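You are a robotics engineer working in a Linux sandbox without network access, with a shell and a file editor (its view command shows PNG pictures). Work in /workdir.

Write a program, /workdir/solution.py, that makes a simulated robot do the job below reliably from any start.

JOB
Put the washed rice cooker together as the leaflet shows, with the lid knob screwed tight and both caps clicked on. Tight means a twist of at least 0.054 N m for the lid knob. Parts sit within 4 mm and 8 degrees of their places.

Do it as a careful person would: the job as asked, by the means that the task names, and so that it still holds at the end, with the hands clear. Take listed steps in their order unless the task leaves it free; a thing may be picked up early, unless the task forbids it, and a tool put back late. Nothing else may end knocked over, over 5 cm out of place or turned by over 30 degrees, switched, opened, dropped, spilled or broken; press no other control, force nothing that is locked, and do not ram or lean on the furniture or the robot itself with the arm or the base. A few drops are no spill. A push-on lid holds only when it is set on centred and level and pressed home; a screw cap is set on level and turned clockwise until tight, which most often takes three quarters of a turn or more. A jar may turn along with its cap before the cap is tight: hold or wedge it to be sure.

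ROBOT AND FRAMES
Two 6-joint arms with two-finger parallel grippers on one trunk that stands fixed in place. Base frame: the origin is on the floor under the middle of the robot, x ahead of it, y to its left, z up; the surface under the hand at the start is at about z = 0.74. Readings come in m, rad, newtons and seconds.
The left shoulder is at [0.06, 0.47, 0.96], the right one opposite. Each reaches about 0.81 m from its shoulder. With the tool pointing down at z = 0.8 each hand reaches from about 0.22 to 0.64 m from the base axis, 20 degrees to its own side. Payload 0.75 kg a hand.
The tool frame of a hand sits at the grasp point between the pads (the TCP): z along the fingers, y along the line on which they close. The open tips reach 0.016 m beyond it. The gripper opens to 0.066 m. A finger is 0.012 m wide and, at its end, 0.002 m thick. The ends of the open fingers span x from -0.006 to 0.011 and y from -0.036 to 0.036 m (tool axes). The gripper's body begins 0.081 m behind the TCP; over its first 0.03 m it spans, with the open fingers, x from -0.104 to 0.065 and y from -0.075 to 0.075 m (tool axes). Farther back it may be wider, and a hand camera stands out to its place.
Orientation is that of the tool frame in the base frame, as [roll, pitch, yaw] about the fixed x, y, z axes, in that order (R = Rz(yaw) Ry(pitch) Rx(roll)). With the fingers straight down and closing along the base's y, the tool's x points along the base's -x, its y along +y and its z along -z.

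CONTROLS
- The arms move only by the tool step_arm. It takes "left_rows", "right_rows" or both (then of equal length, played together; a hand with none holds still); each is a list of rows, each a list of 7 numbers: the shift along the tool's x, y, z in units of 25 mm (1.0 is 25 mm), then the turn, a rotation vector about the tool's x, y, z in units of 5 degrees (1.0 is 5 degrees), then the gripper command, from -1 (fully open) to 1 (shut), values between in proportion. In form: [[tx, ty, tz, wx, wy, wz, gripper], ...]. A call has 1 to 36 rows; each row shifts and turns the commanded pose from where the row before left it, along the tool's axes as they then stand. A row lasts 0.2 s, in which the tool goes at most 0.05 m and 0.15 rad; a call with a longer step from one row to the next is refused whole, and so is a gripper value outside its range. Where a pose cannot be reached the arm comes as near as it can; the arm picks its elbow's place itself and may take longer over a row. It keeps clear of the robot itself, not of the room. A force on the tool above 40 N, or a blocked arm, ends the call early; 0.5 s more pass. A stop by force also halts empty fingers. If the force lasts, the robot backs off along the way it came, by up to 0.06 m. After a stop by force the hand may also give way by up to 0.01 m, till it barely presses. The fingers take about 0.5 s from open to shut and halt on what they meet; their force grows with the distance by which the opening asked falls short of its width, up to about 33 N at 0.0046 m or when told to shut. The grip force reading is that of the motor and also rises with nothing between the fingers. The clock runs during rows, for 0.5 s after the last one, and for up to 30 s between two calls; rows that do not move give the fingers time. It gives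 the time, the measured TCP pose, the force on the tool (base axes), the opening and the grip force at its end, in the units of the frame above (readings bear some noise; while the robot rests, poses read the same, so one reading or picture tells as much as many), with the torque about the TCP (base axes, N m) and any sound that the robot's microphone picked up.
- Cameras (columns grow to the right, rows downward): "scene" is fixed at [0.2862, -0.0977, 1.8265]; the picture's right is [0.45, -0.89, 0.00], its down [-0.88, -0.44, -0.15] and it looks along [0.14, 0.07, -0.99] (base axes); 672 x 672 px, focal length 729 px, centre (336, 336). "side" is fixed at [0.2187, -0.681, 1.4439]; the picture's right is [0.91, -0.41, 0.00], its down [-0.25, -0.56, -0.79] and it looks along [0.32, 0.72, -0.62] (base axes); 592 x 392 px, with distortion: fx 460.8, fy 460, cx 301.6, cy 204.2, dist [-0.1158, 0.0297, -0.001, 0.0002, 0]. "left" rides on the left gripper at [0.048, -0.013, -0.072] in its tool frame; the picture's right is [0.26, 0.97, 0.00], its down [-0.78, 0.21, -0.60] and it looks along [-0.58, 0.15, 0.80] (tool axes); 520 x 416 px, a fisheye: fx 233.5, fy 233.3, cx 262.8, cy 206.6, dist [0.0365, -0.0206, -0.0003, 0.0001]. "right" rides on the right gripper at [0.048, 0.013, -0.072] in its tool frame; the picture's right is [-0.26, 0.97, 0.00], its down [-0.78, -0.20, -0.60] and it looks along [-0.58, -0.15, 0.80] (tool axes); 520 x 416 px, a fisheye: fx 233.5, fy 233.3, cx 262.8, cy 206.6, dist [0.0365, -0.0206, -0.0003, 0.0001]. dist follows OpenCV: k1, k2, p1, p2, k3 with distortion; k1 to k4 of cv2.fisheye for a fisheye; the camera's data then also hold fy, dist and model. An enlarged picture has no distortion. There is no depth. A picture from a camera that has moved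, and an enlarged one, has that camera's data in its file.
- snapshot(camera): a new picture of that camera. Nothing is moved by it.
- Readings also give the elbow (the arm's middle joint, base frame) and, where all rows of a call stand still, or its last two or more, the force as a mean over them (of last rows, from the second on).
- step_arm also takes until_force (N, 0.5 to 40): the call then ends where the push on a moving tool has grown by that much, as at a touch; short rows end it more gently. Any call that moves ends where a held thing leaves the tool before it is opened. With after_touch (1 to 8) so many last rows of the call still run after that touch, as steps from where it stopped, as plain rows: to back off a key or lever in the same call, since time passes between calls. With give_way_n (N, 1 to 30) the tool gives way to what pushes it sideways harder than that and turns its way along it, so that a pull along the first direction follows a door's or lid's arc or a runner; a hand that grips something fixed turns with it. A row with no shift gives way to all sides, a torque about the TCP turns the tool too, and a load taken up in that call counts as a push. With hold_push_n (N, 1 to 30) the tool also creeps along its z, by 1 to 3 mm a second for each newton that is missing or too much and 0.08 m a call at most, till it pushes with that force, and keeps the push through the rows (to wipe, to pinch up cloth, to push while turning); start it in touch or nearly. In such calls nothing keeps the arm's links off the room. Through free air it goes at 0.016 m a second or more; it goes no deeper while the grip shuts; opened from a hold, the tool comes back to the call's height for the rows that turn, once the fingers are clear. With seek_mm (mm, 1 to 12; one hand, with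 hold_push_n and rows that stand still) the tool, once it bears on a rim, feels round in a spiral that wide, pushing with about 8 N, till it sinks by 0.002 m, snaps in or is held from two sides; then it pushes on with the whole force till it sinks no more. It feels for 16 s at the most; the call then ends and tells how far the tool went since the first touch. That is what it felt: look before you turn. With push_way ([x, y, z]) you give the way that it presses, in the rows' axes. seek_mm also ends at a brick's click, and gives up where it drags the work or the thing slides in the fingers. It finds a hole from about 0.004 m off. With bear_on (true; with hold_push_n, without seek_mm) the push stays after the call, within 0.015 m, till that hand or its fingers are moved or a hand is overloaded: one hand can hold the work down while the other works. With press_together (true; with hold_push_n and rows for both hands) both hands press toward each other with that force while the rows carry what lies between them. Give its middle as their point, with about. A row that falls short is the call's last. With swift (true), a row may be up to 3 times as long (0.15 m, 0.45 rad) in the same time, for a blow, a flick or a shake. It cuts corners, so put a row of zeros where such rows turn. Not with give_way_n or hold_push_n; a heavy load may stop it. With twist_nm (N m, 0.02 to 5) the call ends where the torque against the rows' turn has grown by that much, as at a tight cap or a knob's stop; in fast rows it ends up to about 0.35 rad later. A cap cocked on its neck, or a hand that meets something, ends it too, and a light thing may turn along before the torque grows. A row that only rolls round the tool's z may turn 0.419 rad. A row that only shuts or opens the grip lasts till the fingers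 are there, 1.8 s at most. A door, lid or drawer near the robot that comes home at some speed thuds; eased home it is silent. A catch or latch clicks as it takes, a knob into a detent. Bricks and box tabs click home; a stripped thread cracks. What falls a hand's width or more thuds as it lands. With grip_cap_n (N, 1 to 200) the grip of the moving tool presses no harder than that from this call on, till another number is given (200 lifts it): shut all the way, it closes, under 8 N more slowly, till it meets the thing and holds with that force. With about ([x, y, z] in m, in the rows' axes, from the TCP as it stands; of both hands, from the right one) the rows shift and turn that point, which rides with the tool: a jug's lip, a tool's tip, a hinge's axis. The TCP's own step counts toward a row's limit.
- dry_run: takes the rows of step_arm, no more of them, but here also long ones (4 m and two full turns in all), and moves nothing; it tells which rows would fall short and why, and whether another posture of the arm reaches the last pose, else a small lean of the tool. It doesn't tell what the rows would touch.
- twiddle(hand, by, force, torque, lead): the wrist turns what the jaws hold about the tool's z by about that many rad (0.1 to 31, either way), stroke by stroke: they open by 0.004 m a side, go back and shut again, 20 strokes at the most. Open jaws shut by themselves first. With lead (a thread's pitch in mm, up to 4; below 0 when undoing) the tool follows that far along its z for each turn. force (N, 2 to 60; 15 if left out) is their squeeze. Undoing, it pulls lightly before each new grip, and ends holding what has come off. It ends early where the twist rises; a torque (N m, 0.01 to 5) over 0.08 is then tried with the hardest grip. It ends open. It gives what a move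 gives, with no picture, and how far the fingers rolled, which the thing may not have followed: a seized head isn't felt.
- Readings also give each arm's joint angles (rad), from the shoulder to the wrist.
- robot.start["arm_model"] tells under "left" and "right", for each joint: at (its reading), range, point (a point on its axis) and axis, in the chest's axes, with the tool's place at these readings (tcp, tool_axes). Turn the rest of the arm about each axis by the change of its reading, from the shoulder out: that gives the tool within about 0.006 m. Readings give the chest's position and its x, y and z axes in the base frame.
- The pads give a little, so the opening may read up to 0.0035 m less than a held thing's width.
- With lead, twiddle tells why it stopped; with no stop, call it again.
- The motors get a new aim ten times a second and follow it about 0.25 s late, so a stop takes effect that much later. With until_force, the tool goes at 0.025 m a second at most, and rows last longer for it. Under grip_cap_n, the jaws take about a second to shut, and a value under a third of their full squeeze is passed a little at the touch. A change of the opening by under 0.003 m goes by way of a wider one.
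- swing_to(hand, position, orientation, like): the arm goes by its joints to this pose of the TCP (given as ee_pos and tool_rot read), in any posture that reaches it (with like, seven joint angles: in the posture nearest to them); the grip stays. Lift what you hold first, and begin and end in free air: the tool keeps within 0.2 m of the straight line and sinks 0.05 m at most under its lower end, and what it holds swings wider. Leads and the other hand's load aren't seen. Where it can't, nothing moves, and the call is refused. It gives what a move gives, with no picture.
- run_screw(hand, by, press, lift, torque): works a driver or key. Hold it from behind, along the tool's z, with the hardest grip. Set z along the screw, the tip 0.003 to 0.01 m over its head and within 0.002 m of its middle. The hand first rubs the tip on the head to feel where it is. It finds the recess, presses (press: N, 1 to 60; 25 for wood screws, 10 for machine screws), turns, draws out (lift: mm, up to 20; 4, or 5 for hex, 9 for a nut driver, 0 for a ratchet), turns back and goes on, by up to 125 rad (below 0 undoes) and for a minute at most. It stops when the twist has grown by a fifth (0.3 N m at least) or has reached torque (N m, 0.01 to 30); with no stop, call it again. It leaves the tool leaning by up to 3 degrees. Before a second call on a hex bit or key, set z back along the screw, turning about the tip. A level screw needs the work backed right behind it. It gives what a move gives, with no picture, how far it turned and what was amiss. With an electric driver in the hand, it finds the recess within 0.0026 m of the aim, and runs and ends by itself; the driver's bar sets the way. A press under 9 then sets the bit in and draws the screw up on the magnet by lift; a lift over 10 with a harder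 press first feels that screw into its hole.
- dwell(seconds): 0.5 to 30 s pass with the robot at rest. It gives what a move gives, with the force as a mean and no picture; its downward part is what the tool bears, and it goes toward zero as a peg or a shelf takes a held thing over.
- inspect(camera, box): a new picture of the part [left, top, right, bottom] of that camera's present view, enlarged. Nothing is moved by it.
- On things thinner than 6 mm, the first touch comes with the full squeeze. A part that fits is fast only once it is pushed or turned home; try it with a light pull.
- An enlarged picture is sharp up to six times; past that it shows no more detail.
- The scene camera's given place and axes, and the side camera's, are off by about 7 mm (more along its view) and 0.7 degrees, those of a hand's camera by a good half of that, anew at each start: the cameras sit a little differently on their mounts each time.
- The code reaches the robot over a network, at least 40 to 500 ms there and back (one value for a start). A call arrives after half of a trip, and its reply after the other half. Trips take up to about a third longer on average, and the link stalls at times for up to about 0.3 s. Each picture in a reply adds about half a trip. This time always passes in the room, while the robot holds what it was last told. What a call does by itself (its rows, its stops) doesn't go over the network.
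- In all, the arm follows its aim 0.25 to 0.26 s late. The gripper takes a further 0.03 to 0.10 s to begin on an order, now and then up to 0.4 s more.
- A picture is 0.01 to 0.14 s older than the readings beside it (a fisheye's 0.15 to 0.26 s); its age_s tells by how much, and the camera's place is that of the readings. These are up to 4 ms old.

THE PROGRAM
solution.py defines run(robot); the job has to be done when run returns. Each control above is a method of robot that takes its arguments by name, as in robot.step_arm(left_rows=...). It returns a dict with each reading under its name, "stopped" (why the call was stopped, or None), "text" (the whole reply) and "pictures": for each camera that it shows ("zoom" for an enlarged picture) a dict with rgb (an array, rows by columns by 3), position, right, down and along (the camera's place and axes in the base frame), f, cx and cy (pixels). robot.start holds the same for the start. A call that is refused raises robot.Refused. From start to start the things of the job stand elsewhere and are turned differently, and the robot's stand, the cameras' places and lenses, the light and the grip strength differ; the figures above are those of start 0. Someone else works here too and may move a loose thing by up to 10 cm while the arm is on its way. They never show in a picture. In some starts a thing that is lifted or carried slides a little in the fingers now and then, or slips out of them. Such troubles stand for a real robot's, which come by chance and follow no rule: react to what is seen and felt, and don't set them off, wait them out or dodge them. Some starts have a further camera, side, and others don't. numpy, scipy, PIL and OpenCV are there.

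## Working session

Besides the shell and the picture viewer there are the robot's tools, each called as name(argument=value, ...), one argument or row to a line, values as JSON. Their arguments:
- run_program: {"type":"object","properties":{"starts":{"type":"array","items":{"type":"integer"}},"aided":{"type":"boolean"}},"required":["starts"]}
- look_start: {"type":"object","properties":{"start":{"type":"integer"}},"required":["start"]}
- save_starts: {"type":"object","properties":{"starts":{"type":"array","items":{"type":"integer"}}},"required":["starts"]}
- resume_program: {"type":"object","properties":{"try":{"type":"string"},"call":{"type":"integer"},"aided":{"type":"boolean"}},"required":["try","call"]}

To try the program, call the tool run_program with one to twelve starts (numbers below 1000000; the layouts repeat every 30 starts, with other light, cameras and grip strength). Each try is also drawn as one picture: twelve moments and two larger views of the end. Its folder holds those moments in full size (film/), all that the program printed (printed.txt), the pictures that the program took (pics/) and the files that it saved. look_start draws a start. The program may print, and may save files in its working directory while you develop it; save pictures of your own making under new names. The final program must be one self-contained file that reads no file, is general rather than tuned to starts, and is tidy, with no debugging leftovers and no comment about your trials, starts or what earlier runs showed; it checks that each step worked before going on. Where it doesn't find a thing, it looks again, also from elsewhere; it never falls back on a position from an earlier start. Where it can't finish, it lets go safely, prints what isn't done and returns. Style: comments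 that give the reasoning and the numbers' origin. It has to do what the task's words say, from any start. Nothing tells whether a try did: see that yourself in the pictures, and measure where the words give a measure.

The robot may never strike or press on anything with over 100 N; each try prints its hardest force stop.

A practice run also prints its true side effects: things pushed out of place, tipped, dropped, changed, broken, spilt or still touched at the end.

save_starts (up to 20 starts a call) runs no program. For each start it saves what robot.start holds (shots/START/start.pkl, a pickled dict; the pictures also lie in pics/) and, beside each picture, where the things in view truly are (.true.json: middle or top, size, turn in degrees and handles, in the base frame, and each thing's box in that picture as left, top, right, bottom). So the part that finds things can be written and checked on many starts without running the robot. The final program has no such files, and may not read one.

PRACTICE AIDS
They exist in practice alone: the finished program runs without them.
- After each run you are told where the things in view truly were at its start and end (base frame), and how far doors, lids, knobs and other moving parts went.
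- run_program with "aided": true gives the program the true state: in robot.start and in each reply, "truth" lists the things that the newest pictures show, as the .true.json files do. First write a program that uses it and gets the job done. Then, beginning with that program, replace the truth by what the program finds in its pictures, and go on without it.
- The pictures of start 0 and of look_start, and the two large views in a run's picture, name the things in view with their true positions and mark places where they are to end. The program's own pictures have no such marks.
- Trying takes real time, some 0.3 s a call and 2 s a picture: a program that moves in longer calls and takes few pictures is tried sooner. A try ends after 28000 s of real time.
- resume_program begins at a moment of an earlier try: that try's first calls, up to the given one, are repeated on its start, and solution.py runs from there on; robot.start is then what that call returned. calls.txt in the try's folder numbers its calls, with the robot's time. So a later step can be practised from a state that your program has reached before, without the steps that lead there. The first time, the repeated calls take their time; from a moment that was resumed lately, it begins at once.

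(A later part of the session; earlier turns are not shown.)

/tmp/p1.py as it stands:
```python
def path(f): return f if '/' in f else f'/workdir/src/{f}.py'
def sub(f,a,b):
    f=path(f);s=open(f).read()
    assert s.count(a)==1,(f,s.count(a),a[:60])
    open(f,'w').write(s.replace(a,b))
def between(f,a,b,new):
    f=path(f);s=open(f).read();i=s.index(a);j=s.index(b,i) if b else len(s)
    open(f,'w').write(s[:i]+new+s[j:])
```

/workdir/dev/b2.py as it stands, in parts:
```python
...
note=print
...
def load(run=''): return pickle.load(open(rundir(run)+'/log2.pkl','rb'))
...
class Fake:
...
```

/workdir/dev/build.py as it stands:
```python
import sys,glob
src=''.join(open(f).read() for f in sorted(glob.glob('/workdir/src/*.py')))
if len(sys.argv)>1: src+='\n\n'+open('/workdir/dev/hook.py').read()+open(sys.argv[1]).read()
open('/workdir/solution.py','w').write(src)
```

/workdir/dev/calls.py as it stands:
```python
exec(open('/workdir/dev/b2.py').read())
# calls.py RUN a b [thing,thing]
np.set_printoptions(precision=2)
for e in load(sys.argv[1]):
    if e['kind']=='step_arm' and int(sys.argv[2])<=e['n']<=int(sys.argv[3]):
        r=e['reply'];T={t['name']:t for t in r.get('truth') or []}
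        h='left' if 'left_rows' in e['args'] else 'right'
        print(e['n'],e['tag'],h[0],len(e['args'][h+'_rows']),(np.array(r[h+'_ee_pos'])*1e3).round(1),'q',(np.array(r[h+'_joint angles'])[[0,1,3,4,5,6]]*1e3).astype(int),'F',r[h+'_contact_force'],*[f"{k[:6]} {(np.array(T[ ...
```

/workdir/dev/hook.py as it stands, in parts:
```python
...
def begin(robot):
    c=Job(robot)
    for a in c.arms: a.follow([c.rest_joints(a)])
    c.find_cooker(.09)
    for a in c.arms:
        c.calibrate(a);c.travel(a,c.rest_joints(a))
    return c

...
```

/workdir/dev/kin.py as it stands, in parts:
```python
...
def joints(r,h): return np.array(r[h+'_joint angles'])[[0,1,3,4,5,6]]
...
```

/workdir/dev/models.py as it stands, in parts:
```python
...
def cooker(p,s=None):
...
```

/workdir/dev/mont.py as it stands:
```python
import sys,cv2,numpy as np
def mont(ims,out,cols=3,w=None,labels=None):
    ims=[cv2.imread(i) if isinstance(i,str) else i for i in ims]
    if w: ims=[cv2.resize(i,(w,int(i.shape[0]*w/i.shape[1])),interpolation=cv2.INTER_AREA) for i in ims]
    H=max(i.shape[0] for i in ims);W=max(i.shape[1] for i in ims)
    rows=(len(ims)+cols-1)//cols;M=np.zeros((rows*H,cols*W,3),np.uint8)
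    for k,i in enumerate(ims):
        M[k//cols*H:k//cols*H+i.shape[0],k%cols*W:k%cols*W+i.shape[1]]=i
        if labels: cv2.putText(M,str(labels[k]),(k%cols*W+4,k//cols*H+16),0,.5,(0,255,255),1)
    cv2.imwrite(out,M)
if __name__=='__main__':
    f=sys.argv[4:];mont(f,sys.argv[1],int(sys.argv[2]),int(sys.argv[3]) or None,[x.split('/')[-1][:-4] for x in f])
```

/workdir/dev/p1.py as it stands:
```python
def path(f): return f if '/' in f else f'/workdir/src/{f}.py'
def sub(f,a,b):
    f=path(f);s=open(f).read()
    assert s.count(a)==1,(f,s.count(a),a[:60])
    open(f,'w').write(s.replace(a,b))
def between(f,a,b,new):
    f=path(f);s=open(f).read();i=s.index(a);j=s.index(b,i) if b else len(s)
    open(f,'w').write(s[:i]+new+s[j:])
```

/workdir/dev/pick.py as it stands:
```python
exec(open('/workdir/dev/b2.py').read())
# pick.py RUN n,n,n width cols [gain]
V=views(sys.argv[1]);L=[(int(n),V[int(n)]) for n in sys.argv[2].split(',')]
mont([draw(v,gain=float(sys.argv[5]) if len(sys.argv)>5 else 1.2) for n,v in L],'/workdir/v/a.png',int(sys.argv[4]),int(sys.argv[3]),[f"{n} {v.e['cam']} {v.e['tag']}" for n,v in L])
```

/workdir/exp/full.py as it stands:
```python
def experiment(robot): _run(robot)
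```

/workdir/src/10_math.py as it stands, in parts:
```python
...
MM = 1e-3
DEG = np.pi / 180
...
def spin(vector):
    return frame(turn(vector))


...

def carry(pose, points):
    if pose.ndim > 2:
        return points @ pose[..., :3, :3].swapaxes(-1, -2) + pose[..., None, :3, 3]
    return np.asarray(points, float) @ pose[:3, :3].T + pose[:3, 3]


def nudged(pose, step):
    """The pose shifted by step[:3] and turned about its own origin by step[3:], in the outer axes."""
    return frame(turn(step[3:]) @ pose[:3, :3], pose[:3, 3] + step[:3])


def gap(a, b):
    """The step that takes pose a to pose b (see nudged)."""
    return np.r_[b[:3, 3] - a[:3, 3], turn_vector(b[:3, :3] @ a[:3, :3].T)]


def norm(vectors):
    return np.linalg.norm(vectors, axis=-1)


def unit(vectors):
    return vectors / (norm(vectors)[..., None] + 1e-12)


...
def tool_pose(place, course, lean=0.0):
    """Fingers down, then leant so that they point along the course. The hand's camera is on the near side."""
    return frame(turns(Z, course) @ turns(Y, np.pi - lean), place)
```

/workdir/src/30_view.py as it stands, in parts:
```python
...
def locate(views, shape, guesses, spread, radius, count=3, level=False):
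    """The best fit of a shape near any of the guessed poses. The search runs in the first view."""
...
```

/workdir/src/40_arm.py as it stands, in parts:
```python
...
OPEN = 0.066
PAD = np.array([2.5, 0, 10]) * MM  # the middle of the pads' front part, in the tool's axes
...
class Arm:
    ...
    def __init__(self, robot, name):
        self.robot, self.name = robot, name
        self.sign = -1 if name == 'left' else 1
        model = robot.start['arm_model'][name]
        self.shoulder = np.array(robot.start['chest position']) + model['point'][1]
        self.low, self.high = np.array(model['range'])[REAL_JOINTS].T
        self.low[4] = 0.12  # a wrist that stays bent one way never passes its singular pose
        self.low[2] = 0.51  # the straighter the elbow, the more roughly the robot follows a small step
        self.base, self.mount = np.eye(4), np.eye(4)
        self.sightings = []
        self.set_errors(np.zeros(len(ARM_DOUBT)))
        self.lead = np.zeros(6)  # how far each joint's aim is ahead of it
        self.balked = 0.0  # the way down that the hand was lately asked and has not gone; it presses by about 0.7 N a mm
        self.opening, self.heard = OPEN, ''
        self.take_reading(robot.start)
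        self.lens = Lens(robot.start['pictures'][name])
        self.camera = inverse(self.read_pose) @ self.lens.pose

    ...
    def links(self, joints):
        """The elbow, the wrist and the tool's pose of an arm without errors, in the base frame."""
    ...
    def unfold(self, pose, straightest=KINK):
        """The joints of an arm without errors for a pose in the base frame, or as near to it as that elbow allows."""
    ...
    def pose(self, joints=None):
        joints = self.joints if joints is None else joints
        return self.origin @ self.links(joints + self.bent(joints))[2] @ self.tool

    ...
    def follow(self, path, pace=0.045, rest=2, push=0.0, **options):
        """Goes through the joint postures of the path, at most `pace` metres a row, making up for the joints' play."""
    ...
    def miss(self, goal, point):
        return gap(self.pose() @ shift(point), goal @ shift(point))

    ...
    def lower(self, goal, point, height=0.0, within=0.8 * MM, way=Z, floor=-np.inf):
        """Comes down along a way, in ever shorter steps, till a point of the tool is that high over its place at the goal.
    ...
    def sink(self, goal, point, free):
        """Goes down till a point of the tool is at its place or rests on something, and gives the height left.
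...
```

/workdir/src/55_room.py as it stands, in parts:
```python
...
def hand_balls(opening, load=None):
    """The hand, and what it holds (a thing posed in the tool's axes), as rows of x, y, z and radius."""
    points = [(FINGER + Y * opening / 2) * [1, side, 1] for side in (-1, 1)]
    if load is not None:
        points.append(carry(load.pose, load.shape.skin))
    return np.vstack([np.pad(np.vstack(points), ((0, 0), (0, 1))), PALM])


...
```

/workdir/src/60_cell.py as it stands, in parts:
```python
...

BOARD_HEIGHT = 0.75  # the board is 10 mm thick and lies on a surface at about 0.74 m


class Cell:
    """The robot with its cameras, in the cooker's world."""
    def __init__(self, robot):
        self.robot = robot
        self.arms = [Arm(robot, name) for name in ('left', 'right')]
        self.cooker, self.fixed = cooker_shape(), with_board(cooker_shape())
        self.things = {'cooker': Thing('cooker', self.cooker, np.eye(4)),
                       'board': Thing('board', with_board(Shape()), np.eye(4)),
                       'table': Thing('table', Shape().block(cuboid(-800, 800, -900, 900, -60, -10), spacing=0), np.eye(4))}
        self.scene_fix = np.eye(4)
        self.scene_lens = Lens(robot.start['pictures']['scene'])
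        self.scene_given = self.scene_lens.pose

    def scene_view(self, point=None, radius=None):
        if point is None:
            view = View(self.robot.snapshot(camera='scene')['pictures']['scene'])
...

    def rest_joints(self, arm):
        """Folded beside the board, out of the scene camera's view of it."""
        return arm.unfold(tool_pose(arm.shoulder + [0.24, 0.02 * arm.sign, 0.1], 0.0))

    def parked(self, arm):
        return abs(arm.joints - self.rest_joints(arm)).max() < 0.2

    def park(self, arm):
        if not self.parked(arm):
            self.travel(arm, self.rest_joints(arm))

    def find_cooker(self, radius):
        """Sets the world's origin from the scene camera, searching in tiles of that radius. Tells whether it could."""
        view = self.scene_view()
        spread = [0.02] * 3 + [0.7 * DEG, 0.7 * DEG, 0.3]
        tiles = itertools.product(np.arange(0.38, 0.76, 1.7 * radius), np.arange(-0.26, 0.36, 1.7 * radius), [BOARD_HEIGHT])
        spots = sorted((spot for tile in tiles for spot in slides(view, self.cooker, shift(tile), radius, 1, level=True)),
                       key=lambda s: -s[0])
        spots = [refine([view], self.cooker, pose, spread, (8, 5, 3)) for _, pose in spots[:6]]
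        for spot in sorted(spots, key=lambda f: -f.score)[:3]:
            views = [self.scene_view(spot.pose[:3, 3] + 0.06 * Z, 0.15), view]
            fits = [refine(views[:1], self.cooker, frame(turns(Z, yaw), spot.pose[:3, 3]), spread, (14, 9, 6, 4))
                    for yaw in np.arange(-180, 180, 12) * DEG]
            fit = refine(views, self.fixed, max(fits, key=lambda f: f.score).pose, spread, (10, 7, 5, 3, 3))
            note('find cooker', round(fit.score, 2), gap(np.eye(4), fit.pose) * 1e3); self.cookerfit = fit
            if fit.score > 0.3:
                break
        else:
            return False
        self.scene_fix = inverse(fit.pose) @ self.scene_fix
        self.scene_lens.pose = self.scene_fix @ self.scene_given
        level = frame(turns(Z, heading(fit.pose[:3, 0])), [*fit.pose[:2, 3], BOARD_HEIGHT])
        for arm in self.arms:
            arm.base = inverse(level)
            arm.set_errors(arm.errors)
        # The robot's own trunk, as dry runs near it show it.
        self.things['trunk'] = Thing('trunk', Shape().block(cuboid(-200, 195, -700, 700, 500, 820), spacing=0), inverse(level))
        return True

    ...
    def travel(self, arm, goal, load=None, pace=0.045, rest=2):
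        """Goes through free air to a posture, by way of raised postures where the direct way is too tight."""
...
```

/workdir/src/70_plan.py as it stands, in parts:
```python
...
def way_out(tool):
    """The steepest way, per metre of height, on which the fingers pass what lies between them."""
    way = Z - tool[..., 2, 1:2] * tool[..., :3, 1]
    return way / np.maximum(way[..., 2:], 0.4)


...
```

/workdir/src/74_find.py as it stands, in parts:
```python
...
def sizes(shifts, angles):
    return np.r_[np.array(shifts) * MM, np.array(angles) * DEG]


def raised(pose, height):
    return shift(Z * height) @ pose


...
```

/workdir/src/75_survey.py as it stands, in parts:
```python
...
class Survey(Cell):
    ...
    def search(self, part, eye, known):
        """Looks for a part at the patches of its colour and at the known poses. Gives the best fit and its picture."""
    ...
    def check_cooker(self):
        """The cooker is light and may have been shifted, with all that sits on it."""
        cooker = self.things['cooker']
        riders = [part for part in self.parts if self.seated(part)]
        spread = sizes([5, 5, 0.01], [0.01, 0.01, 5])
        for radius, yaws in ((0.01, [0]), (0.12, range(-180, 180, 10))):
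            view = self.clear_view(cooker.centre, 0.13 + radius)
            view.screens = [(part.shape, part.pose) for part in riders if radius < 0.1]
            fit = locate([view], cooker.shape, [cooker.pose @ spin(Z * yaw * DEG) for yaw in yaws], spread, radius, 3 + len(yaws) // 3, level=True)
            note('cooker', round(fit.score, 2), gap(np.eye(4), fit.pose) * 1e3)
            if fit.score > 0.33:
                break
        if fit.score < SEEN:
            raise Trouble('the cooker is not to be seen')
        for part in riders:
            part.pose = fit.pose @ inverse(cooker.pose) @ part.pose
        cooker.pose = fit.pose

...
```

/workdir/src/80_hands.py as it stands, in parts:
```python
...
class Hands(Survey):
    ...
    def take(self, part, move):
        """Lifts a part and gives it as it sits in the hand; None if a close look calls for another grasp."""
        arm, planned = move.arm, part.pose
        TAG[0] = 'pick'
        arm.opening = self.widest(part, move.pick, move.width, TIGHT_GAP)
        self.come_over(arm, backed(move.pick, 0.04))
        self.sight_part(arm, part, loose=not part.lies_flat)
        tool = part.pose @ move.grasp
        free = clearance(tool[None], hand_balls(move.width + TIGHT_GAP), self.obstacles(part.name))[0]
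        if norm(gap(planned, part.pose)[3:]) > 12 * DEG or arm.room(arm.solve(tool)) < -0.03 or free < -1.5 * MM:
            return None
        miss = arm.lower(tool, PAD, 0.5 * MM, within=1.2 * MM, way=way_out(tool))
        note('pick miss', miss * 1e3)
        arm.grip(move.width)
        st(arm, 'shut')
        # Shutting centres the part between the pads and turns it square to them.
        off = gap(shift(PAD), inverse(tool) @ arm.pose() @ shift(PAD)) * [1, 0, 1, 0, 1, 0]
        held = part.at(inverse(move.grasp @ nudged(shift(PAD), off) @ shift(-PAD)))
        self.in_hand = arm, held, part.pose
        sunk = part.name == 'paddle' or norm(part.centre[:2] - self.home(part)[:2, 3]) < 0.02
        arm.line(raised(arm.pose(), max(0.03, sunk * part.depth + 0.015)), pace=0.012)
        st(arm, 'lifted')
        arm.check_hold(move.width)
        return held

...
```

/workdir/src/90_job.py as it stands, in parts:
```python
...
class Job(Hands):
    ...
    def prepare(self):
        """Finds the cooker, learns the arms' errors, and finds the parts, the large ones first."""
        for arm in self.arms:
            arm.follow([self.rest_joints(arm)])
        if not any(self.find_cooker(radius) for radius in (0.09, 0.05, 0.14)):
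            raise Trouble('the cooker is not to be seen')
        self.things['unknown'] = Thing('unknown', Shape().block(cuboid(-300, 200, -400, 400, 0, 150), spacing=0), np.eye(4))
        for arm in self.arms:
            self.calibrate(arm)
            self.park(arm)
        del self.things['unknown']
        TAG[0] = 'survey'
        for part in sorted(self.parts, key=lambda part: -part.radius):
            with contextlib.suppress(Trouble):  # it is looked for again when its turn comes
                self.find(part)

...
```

```bash
cd /workdir; python3 dev/calls.py 042_start222 388 400 "cooker lid" | cut -c1-220; grep -B6 "left the tool" runs/037_start62/notes.txt | grep -v TROUBLE | cut -c1-170; python3 dev/pick.py 042_start222 389,409,420 430 3; python3 - <<'EOF'
exec(open('/workdir/dev/b2.py').read())
for e in load('042_start222'):
    if e['n']==396: print(np.array(e['args']['right_rows']).round(2)); print(e['reply']['text'][:1500])
EOF
```

```text
390 pick r 7 [ 510.6 -210.2  817.1] q [ 721  674 1504 -698  920 1716] F [-2.2, -1.9, 2.0] cooker [ 513 -223  769] y-171 t0 
391 pick r 4 [ 510.4 -209.6  807.9] q [ 721  689 1510 -709  899 1731] F [0.6, 1.2, 2.7] cooker [ 513 -223  769] y-171 t0 
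392 pick r 3 [ 510.4 -209.8  804. ] q [ 721  698 1511 -716  892 1740] F [1.9, 0.3, 2.7] cooker [ 513 -223  769] y-171 t0 
393 pick r 3 [ 510.4 -209.7  800.8] q [ 721  703 1511 -719  887 1745] F [0.4, 0.0, 2.7] cooker [ 513 -223  769] y-171 t0 
394 pick r 2 [ 509.9 -210.1  800.2] q [ 723  705 1511 -721  887 1747] F [-2.3, -3.0, 2.9] cooker [ 513 -223  769] y-171 t0 
395 pick r 8 [ 507.5 -210.4  826.7] q [ 724  651 1506 -679  944 1689] F [0.8, 0.5, -6.5] cooker [ 510 -223  795] y-171 t0 
396 put r 21 [ 507.9  -30.6 1023.6] q [ 819  721  667 -138 1290  197] F [7.4, 9.4, 3.2] cooker [ 487 -177  782] y87 t146 
397 put r 2 [ 507.6  -31.1 1020.1] q [ 819  721  679 -140 1285  204] F [-0.2, 1.1, -1.8] cooker [ 503 -192  768] y82 t157 
398 put r 9 [ 502.6  -37.7 1082.6] q [ 817  737  445 -134 1461  183] F [6.7, 7.0, 1.3] cooker [ 503 -192  768] y82 t157 
399 put r 15 [ 302.  -451.5 1054.4] q [  68 -380 1972   10 1557   65] F [4.4, 0.8, 1.2] cooker [ 503 -192  768] y82 t157 
[583 1220s] lid 0.57 0.47
[583 1220s] TURNED [   4.9    4.9 1083.     8.1] centre [ 5.5 -4.1]
[583 1220s]    truth  lid knob [572.  49. 908.] y172.0 t0; cooker li [572.  49. 889.] y-83.0 t0; steam bas [571.  50. 867.] y-54.0 t0; inner pot [569.  52. 834.] y-160.0 
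[583 1220s] strokes left 1 -8.058163656026801 lean 50.0
[590 1236s] push pad [ -2.5   1.9 166.1] w 27.6 gf 28 F [-8.   7.4 12. ] M [-19.   6.  -4.]
[591 1253s] turn pad [ -0.5   1.6 167.1] w 26.4 gf 28 F [-10.1   7.2   9.8] M [-19. -10.   3.]
[592 1259s]    >> stopped in row 3 (left hand): the held thing left the tool; the commanded pose is now the measured one stopped in row 3 (left hand): the held thing left
--
[751 1617s] turn pad [ -0.2   2.6 166.2] w 28.6 gf 28 F [-8.7  7.2 11. ] M [11.  4.  9.]
[756 1631s] lid 0.57 0.53
[756 1631s] TURNED [  -6.9   -2.8 1089.4    5. ] centre [ 5. -3.]
[756 1631s]    truth  lid knob [572.  50. 908.] y169.0 t0; cooker li [572.  50. 889.] y-85.0 t0; steam bas [571.  51. 867.] y-93.0 t0; inner pot [569.  51. 834.] y170.0 t
[756 1631s] strokes left 1 -14.999999999999998 lean 50.0
[765 1649s] push pad [ -2.3   2.1 164.6] w 28.3 gf 28 F [-8.8  8.2  7.9] M [-12. -20.  -2.]
[766 1667s]    >> stopped in row 21 (left hand): the held thing left the tool; the commanded pose is now the measured one stopped in row 21 (left hand): the held thing le
--
[811 1810s] turn pad [ -0.4   0.8 167.3] w 27.8 gf 28 F [-9.4  7.2  9.2] M [ -5. -25.  10.]
[816 1829s] lid 0.57 0.52
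[816 1829s] TURNED [  -7.9   -3.  1094.6    4.6] centre [ 4.2 -3.9]
[816 1829s]    truth  lid knob [572.  49. 908.] y169.0 t0; cooker li [572.  49. 889.] y-86.0 t0; steam bas [571.  50. 867.] y-92.0 t0; inner pot [570.  51. 834.] y169.0 t
[816 1829s] strokes left 1 -14.999999999999998 lean 50.0
[824 1845s] push pad [ -0.6   2.  166.1] w 29.5 gf 28 F [-4.7  4.1  8. ] M [ -8. -24.   1.]
[825 1867s]    >> stopped in row 22 (left hand): the held thing left the tool; the commanded pose is now the measured one stopped in row 22 (left hand): the held thing le
[[-0.3  0.  -0.5  0.1  0.  -0.   1. ]
 [-0.7  0.  -1.   0.  -0.1  0.   1. ]
 [-0.6 -0.  -1.   0.  -0.   0.   1. ]
 [-0.4 -0.1 -0.8  0.1  0.1 -0.1  1. ]
 [ 0.4  0.5  0.2 -0.1  0.4 -1.   1. ]
 [ 0.1  0.9 -0.5 -0.6  0.4 -1.4  1. ]
 [-0.   0.9 -0.5 -0.7  0.3 -1.4  1. ]
 [-0.1  0.8 -0.5 -0.7  0.2 -1.4  1. ]
 [-0.1  0.8 -0.5 -0.7  0.1 -1.4  1. ]
 [-0.2  0.8 -0.5 -0.7 -0.  -1.4  1. ]
 [-0.3  0.8 -0.5 -0.7 -0.1 -1.4  1. ]
 [-0.3  0.7 -0.4 -0.7 -0.2 -1.4  1. ]
 [-0.4  0.7 -0.4 -0.7 -0.3 -1.4  1. ]
 [-0.4  0.6 -0.4 -0.6 -0.4 -1.4  1. ]
 [-0.4  0.5 -0.2 -0.5 -0.4 -1.3  1. ]
 [ 0.3 -0.   1.1  0.  -0.1 -0.   1. ]
 [ 0.4  0.1  1.1 -0.  -0.1 -0.1  1. ]
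 [ 0.5  0.1  1.1 -0.  -0.1 -0.1  1. ]
 [ 0.3  0.   0.5 -0.   0.3 -0.   1. ]
 [ 0.   0.   0.   0.   0.   0.   1. ]
 [ 0.   0.   0.   0.   0.   0.   1. ]]
time: 771.4
left_ee_pos: [0.299, 0.4505, 1.054]
left_tool_rot: [-3.136, -0.021, -3.131]
left_contact_force: [1.2, 0.1, 1.4]
left_ft_torque: [0.01, 0.18, -0.01]
left_width: 0.0318
left_grasp_force: 0.0
left_joint angles: [0.077, -0.38, 0.0, 1.974, 0.007, 1.569, 0.086]
left_elbow: [0.0039, 0.4741, 1.2611]
right_ee_pos: [0.5079, -0.0306, 1.0236]
right_tool_rot: [-3.091, 0.482, -2.503]
right_contact_force: [7.4, 9.4, 3.2]
right_ft_torque: [-0.13, 0.16, 0.01]
right_width: 0.0
right_grasp_force: 24.3
right_joint angles: [0.819, 0.721, 0.0, 0.667, -0.138, 1.29, 0.197]
right_elbow: [0.226, -0.2929, 1.1463]
right joints allow a turn about the tool's z of: [2.793, -3.142]
chest position: [-0.0, 0.0001, 0.9599]
chest axes: [[1.0, 0.0, 0.0], [0.0, 1.0, 0.0], [0.0, 0.0, 1.0]]
stopped in row 15 (right hand): the held thing left the tool; the commanded pose is now the measured one
```

View /workdir/v/a.png

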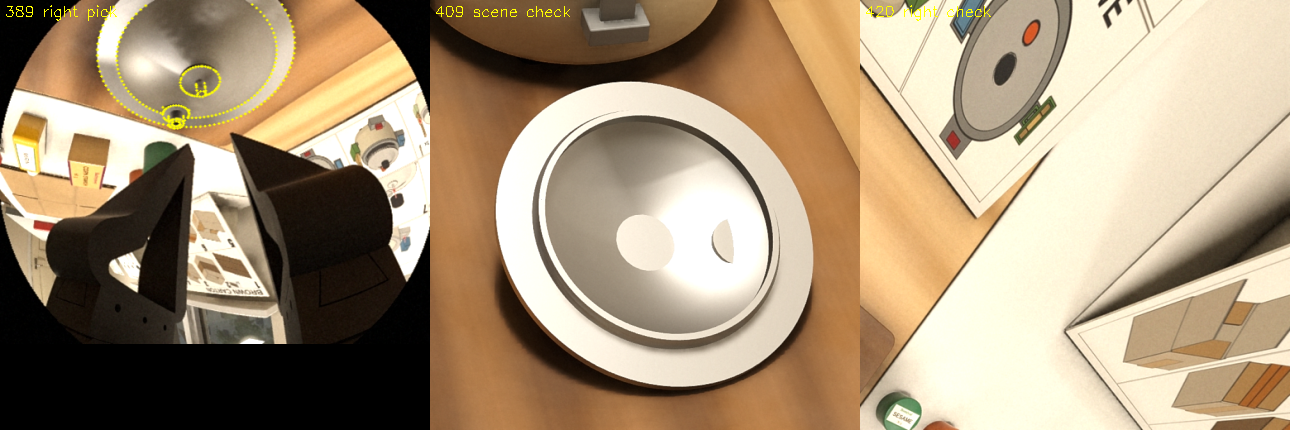

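```bash
cd /workdir; python3 - <<'EOF'
import glob,re,numpy as np,collections
N=collections.Counter();out=[]
for f in sorted(glob.glob('runs/03[4-9]*/notes.txt')+glob.glob('runs/04*/notes.txt')):
    part=None;first=False
    for l in open(f):
        m=re.search(r'===== (.*?) [LR]w(\d+)',l)
        if m: part=m.group(1);w=m.group(2);first=True;continue
        m=re.search(r'\] held (\S+) (\d+) (\S+) (\d+) \[(.*)\]',l)
        if m and first:
            first=False;g=np.array(m.group(5).split(),float);N[part]+=1
            if abs(g[:3]).max()>3.5 or abs(g[3:]).max()>130: out.append((part,w,f.split('/')[1],m.group(1),m.group(3),g.round(0)))
print(N)
for o in sorted(out,key=lambda o:o[0]): print(*o)
EOF
```

```text
Counter({'lid': 20, 'paddle holder': 20, 'paddle': 17, 'drip cup': 16, 'steam basket': 16, 'switch cap': 14, 'inner pot': 14, 'lid knob': 13, 'vent cap': 13})
drip cup 40 039_start103 0.58 0.58 [-1. -1.  4. 22.  1.  8.]
drip cup 40 039_start93 0.47 0.57 [-0.  0.  6. -4. 14. -5.]
inner pot 7 039_start101 0.48 0.48 [-0. -8.  6. 84.  3.  7.]
inner pot 7 039_start103 0.53 0.53 [ -0.   9.   4. -95.  -8.   3.]
inner pot 7 039_start91 0.19 0.4 [  3.   9.  15. -95.  48. -21.]
inner pot 7 039_start92 0.47 0.47 [ -2.   7.   3. -80. -28.   5.]
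inner pot 7 039_start93 0.28 0.51 [ -0.   8.   9. -85. -10. -10.]
inner pot 7 039_start97 0.45 0.45 [ -2.   4.   2. -47. -20.   2.]
inner pot 7 039_start98 0.15 0.37 [   8.    9.    3. -104.   -9.   55.]
inner pot 7 039_start99 0.32 0.51 [ -2.   5.   7. -58. -20.  -6.]
inner pot 7 042_start101 0.51 0.51 [ 1. -7.  6. 84. 18.  4.]
inner pot 7 042_start103 0.49 0.49 [-1. -9.  6. 98. -4.  8.]
inner pot 7 042_start222 0.55 0.55 [ -1.   4.   2. -44. -10.   0.]
inner pot 7 042_start233 0.57 0.57 [ 1. -9.  5. 96.  3. -5.]
inner pot 7 042_start92 0.48 0.48 [  0. -10.   5. 107.  -3.  -7.]
lid 5 042_start103 0.33 0.36 [  3.   0.   6.  -3. -32.   1.]
paddle 9 039_start101 0.52 0.52 [ -4.   0.   2.  11. -64.  17.]
paddle 9 042_start103 0.27 0.38 [ -5.   0.   5.  -4. -11.   1.]
paddle holder 56 042_start101 0.62 0.7 [  2.  -0.  -5. -10. -45. -10.]
steam basket 16 039_start98 0.33 0.52 [ -5.  -1.  -6.  -8. 649. -70.]
steam basket 16 039_start98 0.33 0.52 [ -5.  -0.  -6.  -9. 622. -72.]
switch cap 26 039_start91 0.9 0.88 [  1.   0.   1.  -3. 155.  -2.]
switch cap 26 039_start98 0.3 0.46 [  -2.    0.   -3.   19. -285.   21.]
```

```bash
cd /workdir; cat > /tmp/e.py <<'EOF'
exec(open('/tmp/p1.py').read())
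between('10_math',"def carry(pose, points):","def nudged",'''def carry(pose, points):
    place = pose[..., None, :3, 3] if np.ndim(points) > 1 else pose[..., :3, 3]
    return points @ pose[..., :3, :3].swapaxes(-1, -2) + place


''')
between('60_cell',"    def rest_joints(self, arm):","    def find_cooker",'''    def rest_joints(self, arm):
        """Folded beside the board, and swung outward if the scene camera looks in from that side."""
        eye = self.scene_given[:3, 3]
        sights = unit(np.array(list(itertools.product(*np.linspace(*WORK_AREA, 12).T, [BOARD_HEIGHT]))) - eye)

        def cost(joints):
            elbow, wrist, tool = arm.links(joints)
            body = np.vstack([np.linspace(elbow, wrist, 8), carry(tool, hand_balls(OPEN)[::4, :3])]) - eye
            return (norm(np.cross(body[:, None], sights)).min(0) < 0.035).mean() + 0.06 * abs(joints[0])

        folded = arm.unfold(tool_pose(arm.shoulder + [0.24, 0.02 * arm.sign, 0.1], 0.0))
        return min((folded - swing * DEG * np.eye(6)[0] for swing in (0, 30, 60, 90)), key=cost)

    def parked(self, arm):
        return abs(arm.joints - arm.rest).max() < 0.2

    def park(self, arm):
        if not self.parked(arm):
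            self.travel(arm, arm.rest)

''')
sub('60_cell',"""at about 0.74 m
""","""at about 0.74 m
WORK_AREA = (0.26, -0.32), (0.7, 0.36)  # what the hands reach of that surface, in the base frame
""")
sub('60_cell',"""        self.scene_given = self.scene_lens.pose
""","""        self.scene_given = self.scene_lens.pose
        for arm in self.arms:
            arm.rest = self.rest_joints(arm)
""")
sub('40_arm',"""        self.sightings = []
""","""        self.sightings, self.rest = [], None
""")
sub('90_job',"arm.follow([self.rest_joints(arm)])","arm.follow([arm.rest])")
sub('75_survey',"""        spread = sizes([5, 5, 0.01], [0.01, 0.01, 5])
        for radius""","""        spread, fits = sizes([5, 5, 0.01], [0.01, 0.01, 5]), []
        for radius""")
sub('75_survey',"""            fit = locate([view], cooker.shape, [cooker.pose @ spin(Z * yaw * DEG) for yaw in yaws], spread, radius, 3 + len(yaws) // 3, level=True)
            note('cooker', round(fit.score, 2), gap(np.eye(4), fit.pose) * 1e3)
""","""            guesses = [cooker.pose @ spin(Z * yaw * DEG) for yaw in yaws]
            fits.append(locate([view], cooker.shape, guesses, spread, radius, 3 + len(yaws) // 3, level=True))
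            note('cooker', round(fits[-1].score, 2), gap(np.eye(4), fits[-1].pose) * 1e3)
            fit = max(fits, key=lambda f: f.score)
""")
sub('80_hands',"""        note('pick miss', miss * 1e3)
""","""        if part.name == 'lid':  # its stud is only 11 mm long, so the tips go right down to its foot
            arm.sink(raised(tool, -1 * MM), PAD, 0)
        note('pick miss', arm.miss(tool, PAD) * 1e3)
""")
sub('80_hands',"        miss = arm.lower(tool, PAD, 0.5 * MM, within=1.2 * MM, way=way_out(tool))","        arm.lower(tool, PAD, 0.5 * MM, within=1.2 * MM, way=way_out(tool))")
EOF
python3 /tmp/e.py; python3 - <<'EOF'
exec(open('/workdir/dev/b2.py').read())
np.set_printoptions(precision=2)
for d in sorted(glob.glob('/workdir/shots/*'),key=lambda s:int(s.split('/')[-1])):
    s=pickle.load(open(d+'/start.pkl','rb'));c=Cell(Fake(s))
    if any(abs(a.rest[0])>.2 for a in c.arms): print(d,c.scene_given[:3,3],[a.rest for a in c.arms],[a.pose(a.rest)[:3,3] for a in c.arms])
print(c.arms[1].low,c.arms[1].high)
EOF
for s in 98 101 92 103; do echo == $s; grep -B9 -A9 TROUBLE runs/042_start$s/notes.txt | grep -v "sink" | cut -c1-150; done
```

```text
/workdir/shots/222 [ 0.29 -0.78  1.37] [array([ 0.08, -0.39,  1.96, -0.  ,  1.57,  0.08]), array([-0.96, -0.39,  1.96, -0.  ,  1.57,  0.08])] [array([0.3 , 0.45, 1.06]), array([ 0.2 , -0.67,  1.06])]
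/workdir/shots/225 [ 0.2  -0.97  1.6 ] [array([ 0.08, -0.39,  1.96, -0.  ,  1.57,  0.08]), array([-1.49, -0.39,  1.96, -0.  ,  1.57,  0.08])] [array([0.3 , 0.45, 1.06]), array([ 0.08, -0.71,  1.06])]
[-3.05 -1.82  0.51 -3.05  0.12 -3.05] [3.05 1.22 3.11 3.05 2.2  3.05]
== 98
[62 115s] hole switch cap [-0.  0. -1.] sight 0.97 dark 0.00
[64 118s] hole switch cap [ 1.  -0.1 -0. ] sight 0.51 dark 0.02
[66 123s] hole switch cap [-1.   0.1  0. ] sight 0.24 dark 0.02
[69 127s] search vent cap [-158.    28.     8.4] 0.63
[69 127s] hole vent cap [ 0.  0. -1.] sight 0.99 dark 0.00
[70 128s] cooker 0.58 [-0.  0. -0. -0. -0.  0.]
[71 129s] check switch cap 0.78 [-0.  -0.   0.   0.9  0.9 -0.8]
[71 130s] ===== switch cap Rw26:37@-4>37@0
[73 132s] look switch cap 0.69 169 [ 0.6 -0.4 -0.5 -5.  -8.1 -0.7]
[80 139s] TROUBLE something is in the way
[84 144s] cooker 0.59 [-0. -0. -0. -0. -0.  0.]
[86 146s] search switch cap [ -70.  -142.     8.8] 0.78
[86 146s] hole switch cap [-0.  0. -1.] sight 0.97 dark -0.00
[88 149s] hole switch cap [ 1.  -0.1 -0. ] sight 0.57 dark 0.03
[90 152s] hole switch cap [-1.   0.1  0. ] sight 0.25 dark 0.02
[90 153s] ===== switch cap Rw26:29@-5>30@0
[92 156s] look switch cap 0.59 207 [-0.  -0.4 -0.1 -9.8 -8.2 -8.9]
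[98 162s] pick miss [-0.8 -0.5 -1.  -7.8  0.6 -1.1]
[99 163s] shut pad [ -70.2 -143.3   11.2] w 25.6 gf 24 F [0.8 0.9 0.5] M [-17.   2.  -4.]
== 101
[113 179s] push 7 [ 0.2  0.8  1.1 -1.9 -8.  -3.4]
[113 179s]  pad [-94.6  -0.7  64.8] w 5.1 gf 1 F [-11.8  10.8  10.4] M [-1. 20.  2.]
[114 182s] FIT switch cap True {'switch cap'}
[114 182s]    truth switch cap switch ca [469.  54. 801.] y-91.0 t0; rice cook [551.  65. 802.] y-90.0 t0;
[114 182s] SAVED s1.pkl after call 114
[116 184s] cooker 0.58 [ 0.1 -0.   0.   0.   0.   0.4]
[117 185s] check drip cup 0.63 [ 0.  -0.   0.  -0.6 -1.  -0. ]
[117 185s] ===== drip cup Lw40:22@-7>22@-89
[119 188s] look drip cup 0.06 330 [ 0.9 -7.   0.1 -0.2  0.2 52.6]
[119 188s] TROUBLE the drip cup is not where it should be
[123 193s] cooker 0.59 [ 0.1 -0.   0.   0.   0.   0.5]
[125 197s] search drip cup [-168.   -32.    22.8] 0.61
[125 197s] mouth drip cup facing 0.95 84 0.84
[125 197s] ===== drip cup Lw40:22@-9>22@-89
[127 200s] look drip cup 0.56 323 [ 0.6  0.3 -0.7 -0.1 -4.8 -1.3]
[127 200s] mouth drip cup facing 0.86 86 0.89
[131 204s] pick miss [ 0.3  0.3 -1.4  7.5  4.8  9.1]
[132 206s] shut pad [-172.6  -31.9   29.2] w 38.9 gf 31 F [ 0.5 -1.2  2.9] M [-15. -10.  -9.]
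[133 208s] lifted pad [-173.1  -30.5   59.8] w 38.9 gf 31 F [-0.5  1.  -4.3] M [-15.  -8.  -8.]
--
[578 1289s] check paddle holder 0.55 [ 0.   0.  -0.   1.5  0.7  1. ]
[578 1290s] ===== paddle holder Rw56:15@94>52@-30 Rw56:30@149>60@89
[580 1295s] look paddle holder 0.54 281 [-1.2  0.3 -0.3 -5.5  5.4 -4.6]
[580 1295s] mouth paddle holder facing -0.39 98 0.36
[587 1303s] pick miss [-0.5 -0.8 -1.4  1.4  9.1  2.6]
[588 1305s] shut pad [-196.9 -323.6    8.4] w 55.4 gf 31 F [0.9 0.8 0.7] M [ -3. -20.  -5.]
[589 1307s] lifted pad [-197.3 -324.8   35.6] w 55.4 gf 31 F [-1.1 -0.7 -4.7] M [  2. -14.  -6.]
[596 1332s] held 0.62 177 0.7 251 [  1.9  -0.2  -5.  -10.4 -45.1 -10.2]
[596 1332s] room [0.2 0.2 0.2] free -5.0 elbow 1.22
[596 1332s] TROUBLE the paddle holder has turned too far in the fingers
== 92
[112 174s] push 10 [ 1.   0.   3.5 -0.1 -7.5  1.3]
[112 174s]  pad [-95.4  -0.   62.4] w 3.2 gf 0 F [-10.7   8.3   9.8] M [15. 15.  6.]
[113 177s] FIT switch cap True {'switch cap'}
[113 177s]    truth switch cap switch ca [469.  54. 801.] y90.0 t0; rice cook [551.  65. 802.] y-90.0 t0;
[113 177s] SAVED s1.pkl after call 113
[115 181s] cooker 0.59 [ 0.  -0.  -0.  -0.  -0.   0.1]
[116 182s] check drip cup 0.56 [-0.  -0.  -0.   0.1 -0.2 -1.2]
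[116 182s] ===== drip cup Lw40:15@-124>15@-89
[118 186s] look drip cup 0.04 352 [  3.7  -0.8   0.1   0.1  -0.4 -12.7]
[118 186s] TROUBLE the drip cup is not where it should be
[122 192s] cooker 0.59 [ 0.1 -0.  -0.  -0.  -0.   0.1]
[124 195s] search drip cup [-146.    28.    22.8] 0.57
[124 195s] mouth drip cup facing 1.00 86 0.8
[124 195s] ===== drip cup Lw40:15@59>15@-89
[126 199s] look drip cup 0.46 336 [-0.1  0.5 -0.3 -0.9 -0.6 -0.7]
[126 199s] mouth drip cup facing 0.98 86 0.55
[131 203s] pick miss [ 0.  -0.6 -1.2 -2.8  0.2 -2. ]
[132 204s] shut pad [-148.    28.9   29.7] w 39.0 gf 20 F [ 1.7 -3.3  2.8] M [12.  4.  3.]
[133 206s] lifted pad [-149.1   30.1   59.5] w 39.0 gf 20 F [-1.1  1.5 -3.9] M [-13. -14.  -1.]
== 103
[651 1589s] TURNED [ -95.1  -95.5 1085.3   -3. ] centre [1.2 0.5]
[651 1589s]    truth  lid knob [568.  54. 908.] y-8.0 t0; cooker li [568.  54. 889.] y-93.0 t0; steam bas [569.  53. 867.] y-94.0 t0; inner pot [569. 
[651 1589s] FIT vent cap True {'vent cap', 'lid knob', 'switch cap'}
[651 1589s]    truth vent cap vent cap [606.  52. 900.] y-68.0 t0; rice cook [552.  65. 802.] y-90.0 t0;
[651 1589s] SAVED s7.pkl after call 651
[652 1590s] cooker 0.59 [ 0.8 -0.2 -0.  -0.  -0.  -3.8]
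[653 1592s] check paddle holder 0.58 [ 0.3 -0.1 -0.  -0.7  0.1  0.1]
[653 1592s] ===== paddle holder Rw20:0@-99>0@0 Rw56:45@-14>45@89
[655 1598s] look paddle holder 0.03 438 [-3.   9.6  0.  -0.2 -0.3 35.7]
[655 1598s] TROUBLE the paddle holder is not where it should be
[659 1604s] cooker 0.59 [ 0.8 -0.2 -0.  -0.  -0.  -3.8]
[661 1609s] search paddle holder [-160.   -80.    25.2] 0.53
[661 1609s] mouth paddle holder facing 0.97 107 0.8
[661 1609s] ===== paddle holder Rw56:7@74>7@-60 Rw56:37@120>37@89
[663 1615s] look paddle holder 0.59 409 [-0.3  0.1 -0.8  4.2 -1.5 -0.5]
[663 1615s] mouth paddle holder facing 0.92 107 0.8
[667 1620s] pick miss [ 0.7  0.7 -1.7  5.4 -3.4  0.9]
[668 1622s] shut pad [-159.1  -76.3   32.5] w 54.7 gf 33 F [-2.9 -3.   3. ] M [ -4. -17.  -4.]
[669 1626s] lifted pad [-160.5  -80.1   58.5] w 54.7 gf 33 F [-0.4  0.  -4.5] M [ 15. -13.  -3.]
--
[749 1820s] open pad [  -1.  -101.5  152.4] w 24.8 gf 0 F [1.2 1.2 0.5] M [ -6.  11. -11.]
[751 1825s] look paddle 0.19 187 [  -3.4   -9.     0.8  -56.8   35.9 -124.1]
[751 1825s] TROUBLE the paddle is not where it should be
[755 1837s] cooker 0.6 [ 0.8 -0.2 -0.  -0.   0.  -2.9]
[757 1840s] search paddle [  26. -134.   87.] 0.37
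[758 1843s] search paddle [ -16. -108.   87.] 0.33
[759 1846s] search paddle [   1.5 -101.6  126.4] 0.41
[759 1846s] FIT paddle True {'vent cap', 'lid knob', 'switch cap'}
[759 1846s]    truth paddle rice padd [566. -52. 876.] y-90.0 t3; rice cook [552.  65. 802.] y-90.0 t0;
[759 1846s] SAVED s9.pkl after call 759
[760 1848s] cooker 0.6 [ 0.8 -0.2 -0.  -0.   0.  -2.9]
[761 1849s] check switch cap 0.69 [ 0.  -0.3 -0.   1.8  2.3 14. ]
```

```bash
cd /workdir; python3 dev/calls.py 042_start98 72 83 "switch cap" | cut -c1-200; grep -A70 "\[596 1332s\] TROUBLE" runs/042_start101/notes.txt | grep -v "sink\|peck" | cut -c1-170 | head -48; python3 dev/calls.py 042_start101 586 612 "paddle holder" | cut -c1-200
```

```text
72 pick r 17 [ 539.4 -137.2  805.4] q [ 759  759 1419 -808  663 1485] F [-2.5, -3.3, 2.9] switch [ 545 -136  757] y-95 t0 
74 pick r 5 [ 537.8 -138.3  782.3] q [ 761  806 1417 -845  642 1531] F [-5.0, -5.2, 4.0] switch [ 545 -136  757] y-95 t0 
75 pick r 4 [ 539.5 -136.3  774.7] q [ 764  831 1403 -867  641 1559] F [-4.6, -3.9, 2.6] switch [ 545 -136  757] y-95 t0 
76 pick r 3 [ 542.  -131.7  774.7] q [ 759  831 1405 -876  602 1573] F [3.1, 3.8, 3.2] switch [ 545 -136  757] y-95 t0 
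77 pick r 3 [ 541.8 -131.5  774.7] q [ 761  829 1414 -892  593 1576] F [1.1, 3.3, 5.6] switch [ 545 -136  757] y-95 t0 
78 pick r 3 [ 541.9 -132.5  774.7] q [ 761  827 1417 -904  593 1585] F [5.1, 7.5, 6.5] switch [ 545 -136  757] y-95 t0 
79 pick r 3 [ 541.1 -133.4  774.7] q [ 757  820 1429 -902  581 1590] F [4.6, 6.6, 8.0] switch [ 545 -136  757] y-95 t0 
80 pick r 4 [ 538.2 -140.1  777.7] q [ 766  820 1412 -876  660 1592] F [-5.0, -3.9, 1.7] switch [ 545 -137  757] y-96 t0 
81 pick r 2 [ 538.9 -139.4  778.7] q [ 766  822 1407 -874  660 1592] F [-5.3, -5.1, 1.9] switch [ 545 -137  757] y-96 t0 
82 pick r 9 [ 539.  -139.2  815.3] q [ 766  749 1407 -806  712 1499] F [1.7, 0.9, -4.5] switch [ 545 -137  757] y-96 t0 
83 pick r 17 [ 298.  -448.3 1058.4] q [  91 -394 1970    2 1569   91] F [1.1, 0.8, 2.7] switch [ 545 -137  757] y-96 t0 
[596 1332s] TROUBLE the paddle holder has turned too far in the fingers
[613 1380s] cooker 0.58 [ 0.3 -0.2  0.   0.   0.1 -0.7]
[615 1389s] search paddle holder [-204.  -330.    25.2] 0.64
[615 1389s] mouth paddle holder facing -0.26 66 0.62
[615 1389s] ===== paddle holder Rw56:18@93>37@89
[617 1397s] look paddle holder 0.6 351 [ -2.1   0.6   4.9 -21.8  -0.3   0.6]
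[617 1397s] mouth paddle holder facing 0.51 103 0.79
[622 1403s] pick miss [ 1.   0.3 -1.4  6.2 10.5  5.5]
[623 1405s] shut pad [-204.3 -343.7   25.5] w 55.0 gf 31 F [ 0.4 -0.1  1.6] M [5. 2. 4.]
[624 1408s] lifted pad [-203.5 -344.4   53.8] w 55.0 gf 30 F [-0.1 -0.6 -4.9] M [  0. -10.  -8.]
[630 1425s] held 0.44 301 0.56 326 [ 0.5 -0.1  0.2  2.2 -6.7 -0.1]
[630 1425s] base cooker 0.38 402 [ 0.6 -0.8 -0.2 -0.9 -4.5 -8.5]
[630 1425s] room [0.2 0.2 0.2] free 18.1 elbow 0.74
[658 1497s] held 0.39 303 0.56 323 [-0.  -0.1 -0.   6.2 -1.6  3.1]
[658 1498s] tipping 0.58/1.0 0.58/1.1 0.23/6.2 0.21/9.3 0.18/13.1
[658 1498s] left [-2.5  0.8  0.1]
[659 1503s] open pad [   1.3 -107.2   80.5] w 66.0 gf 0 F [4.3 2.8 2.1] M [-1. 12.  8.]
[661 1506s] look paddle holder 0.67 365 [-0.1 -0.2 -0.6  8.4 -2.3  3.4]
[661 1506s] mouth paddle holder facing 0.66 106 0.91
[661 1506s] FIT paddle holder True {'vent cap', 'switch cap', 'lid knob'}
[661 1506s]    truth paddle holder paddle ho [565. -44. 821.] y-91.0 t0; rice cook [551.  64. 802.] y-91.0 t0;
[661 1506s] SAVED s8.pkl after call 661
[663 1510s] cooker 0.57 [ -0.   -0.9   0.    0.    0.1 -12.6]
[664 1511s] check paddle 0.45 [  0.6  -0.9   0.   -0.4   1.4 -11.8]
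[664 1511s] ===== paddle Rw9:37@178>37@-1
[666 1515s] look paddle 0.43 154 [-1.2 -0.7 -1.   3.5  9.6 23.8]
[670 1520s] pick miss [-0.  -0.6 -1.6 -6.3  4.4 -1.9]
[671 1522s] shut pad [-159.6 -276.4   94.4] w 7.9 gf 31 F [2.  0.9 2.3] M [  5. -10.  -4.]
[672 1525s] lifted pad [-160.5 -276.2  148.9] w 7.9 gf 32 F [-1.1 -0.6 -4.5] M [  4. -15.  -3.]
[679 1542s] held 0.51 105 0.51 105 [ 0.5 -1.1 -0.2 20.1 -0.6 -6.2]
[679 1542s] base paddle holder 0.8 2 [-0.  -0.5 -0.   2.3 -0.5  0.8]
[679 1542s] room [0.3 0.3 0.2] free 28.9 elbow 0.76
[695 1571s] open pad [  -2.6 -103.8  146.3] w 24.9 gf 0 F [-1.  -1.2  0.7] M [ 6. -4.  0.]
[697 1573s] look paddle 0.39 149 [ -1.3  -3.6   0.5 -10.    5.  -13.9]
[697 1573s] FIT paddle True {'vent cap', 'switch cap', 'lid knob'}
[697 1573s]    truth paddle rice padd [563. -50. 876.] y87.0 t1; rice cook [551.  64. 802.] y-91.0 t0;
[697 1573s] SAVED s9.pkl after call 697
[699 1580s] cooker 0.58 [ -0.1  -0.8   0.    0.    0.1 -12.5]
[700 1581s] check switch cap 0.68 [  0.5  -0.5  -0.   -0.5  -0.4 -22.7]
[701 1582s] check drip cup 0.68 [-0.3  0.5 -0.   1.9 -2.2  0.5]
[702 1583s] check lid knob 0.54 [ 0.   0.3  0.   0.5  2.2 -0. ]
[703 1584s] check vent cap 0.5 [ 0.1  0.4 -0.  -0.7 -0.6  0. ]
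586 pick r 3 [ 373.4 -275.3  769.4] q [ 419  403 2166  574  482 1464] F [2.7, 1.2, 1.1] paddle [ 369 -281  764] y93 t51 
587 pick r 3 [ 372.2 -275.9  768.9] q [ 421  403 2166  565  485 1471] F [1.2, 0.6, 0.1] paddle [ 369 -281  764] y93 t51 
588 pick r 2 [ 371.9 -276.7  768.7] q [ 419  403 2168  562  487 1473] F [-0.4, 0.0, 0.5] paddle [ 369 -281  764] y94 t51 
589 pick r 7 [ 370.9 -276.9  796.2] q [ 419  323 2166  492  559 1564] F [-0.1, -0.3, -4.2] paddle [ 369 -282  791] y93 t51 
590 put r 36 [419.3 -90.5 990.6] q [ 1077   579  1133  -754  1501 -1136] F [-4.4, -9.4, -2.9] paddle [424 -90 991] y-95 t81 
591 put r 12 [409.8 -63.5 794.1] q [ 1145   934  1222  -915  1253 -1059] F [0.9, 1.5, 1.4] paddle [416 -63 796] y-15 t88 
592 put r 3 [408.9 -64.9 784.3] q [ 1143   951  1223  -915  1244 -1054] F [-1.5, -3.5, 2.2] paddle [415 -64 786] y-2 t88 
593 put r 3 [411.9 -64.1 783.2] q [ 1138   951  1223  -915  1229 -1054] F [-1.3, -1.2, 1.7] paddle [418 -63 785] y-16 t88 
594 put r 3 [413.1 -63.6 782.3] q [ 1134   951  1223  -915  1220 -1052] F [1.5, 3.0, 0.1] paddle [419 -63 784] y-24 t87 
597 put r 8 [413.7 -63.4 821.1] q [ 1134   874  1230  -897  1264 -1110] F [4.7, 8.8, -4.5] paddle [420 -63 822] y-24 t87 
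598 put r 36 [ 369.7 -270.2  987.1] q [ 387  -38 1911  382 1150 1778] F [1.0, 0.4, 2.7] paddle [ 370 -279  980] y92 t54 
599 put r 8 [ 370.2 -275.3  825.4] q [ 391  250 2157  532  656 1525] F [2.9, -0.1, 1.7] paddle [ 368 -281  820] y92 t54 
600 put r 4 [ 370.7 -275.5  816.4] q [ 391  276 2159  545  635 1513] F [0.3, 1.3, 1.8] paddle [ 368 -280  811] y92 t54 
601 put r 4 [ 370.5 -278.6  803.7] q [ 386  307 2166  562  604 1480] F [-2.0, -0.7, 1.8] paddle [ 368 -283  799] y92 t53 
602 put r 4 [ 369.8 -276.7  793.1] q [ 393  340 2162  574  585 1471] F [-4.1, -2.3, 2.9] paddle [ 367 -281  788] y91 t53 
603 put r 4 [ 373.5 -276.5  783.3] q [ 393  370 2162  604  545 1433] F [-2.3, -0.8, 2.8] paddle [ 371 -281  778] y92 t53 
604 put r 4 [ 375.3 -276.2  775.2] q [ 391  394 2162  637  518 1396] F [0.5, 0.9, 2.2] paddle [ 372 -280  770] y93 t54 
605 put r 3 [ 372.2 -277.4  769.4] q [ 387  410 2166  656  517 1370] F [1.4, 0.0, 2.2] paddle [ 369 -281  765] y92 t54 
606 put r 3 [ 373.5 -277.5  768.1] q [ 391  410 2173  665  494 1374] F [3.6, 0.0, 6.2] paddle [ 370 -281  763] y92 t54 
607 put r 3 [ 373.6 -277.   768.1] q [ 398  408 2178  661  478 1375] F [2.9, -0.7, 10.8] paddle [ 370 -280  763] y93 t53 
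608 put r 3 [ 373.2 -276.6  768.2] q [ 405  403 2183  653  466 1395] F [5.6, 1.2, 10.0] paddle [ 370 -280  764] y93 t53 
609 put r 3 [ 365.6 -279.1  769.3] q [ 391  403 2178  642  527 1382] F [-6.1, -2.1, 1.0] paddle [ 363 -283  765] y91 t53 
610 put r 2 [ 366.1 -279.7  769.3] q [ 389  403 2176  639  529 1382] F [-5.1, -1.4, 0.7] paddle [ 362 -283  764] y93 t54 
611 put r 8 [ 367.2 -278.9  807.6] q [ 387  298 2161  538  635 1513] F [-0.9, 0.0, -4.2] paddle [ 362 -283  764] y93 t54 
612 put r 15 [ 299.  -450.3 1055. ] q [  79 -389 1977    5 1560   82] F [-1.8, 1.0, -4.7] paddle [ 362 -283  764] y93 t54 
```

```bash
cd /workdir; sed -i 's/c.rest_joints(a)/a.rest/g' dev/hook.py; python3 dev/build.py exp/full.py; python3 -c "import ast;ast.parse(open('solution.py').read())"
```

```text
(no output)
```

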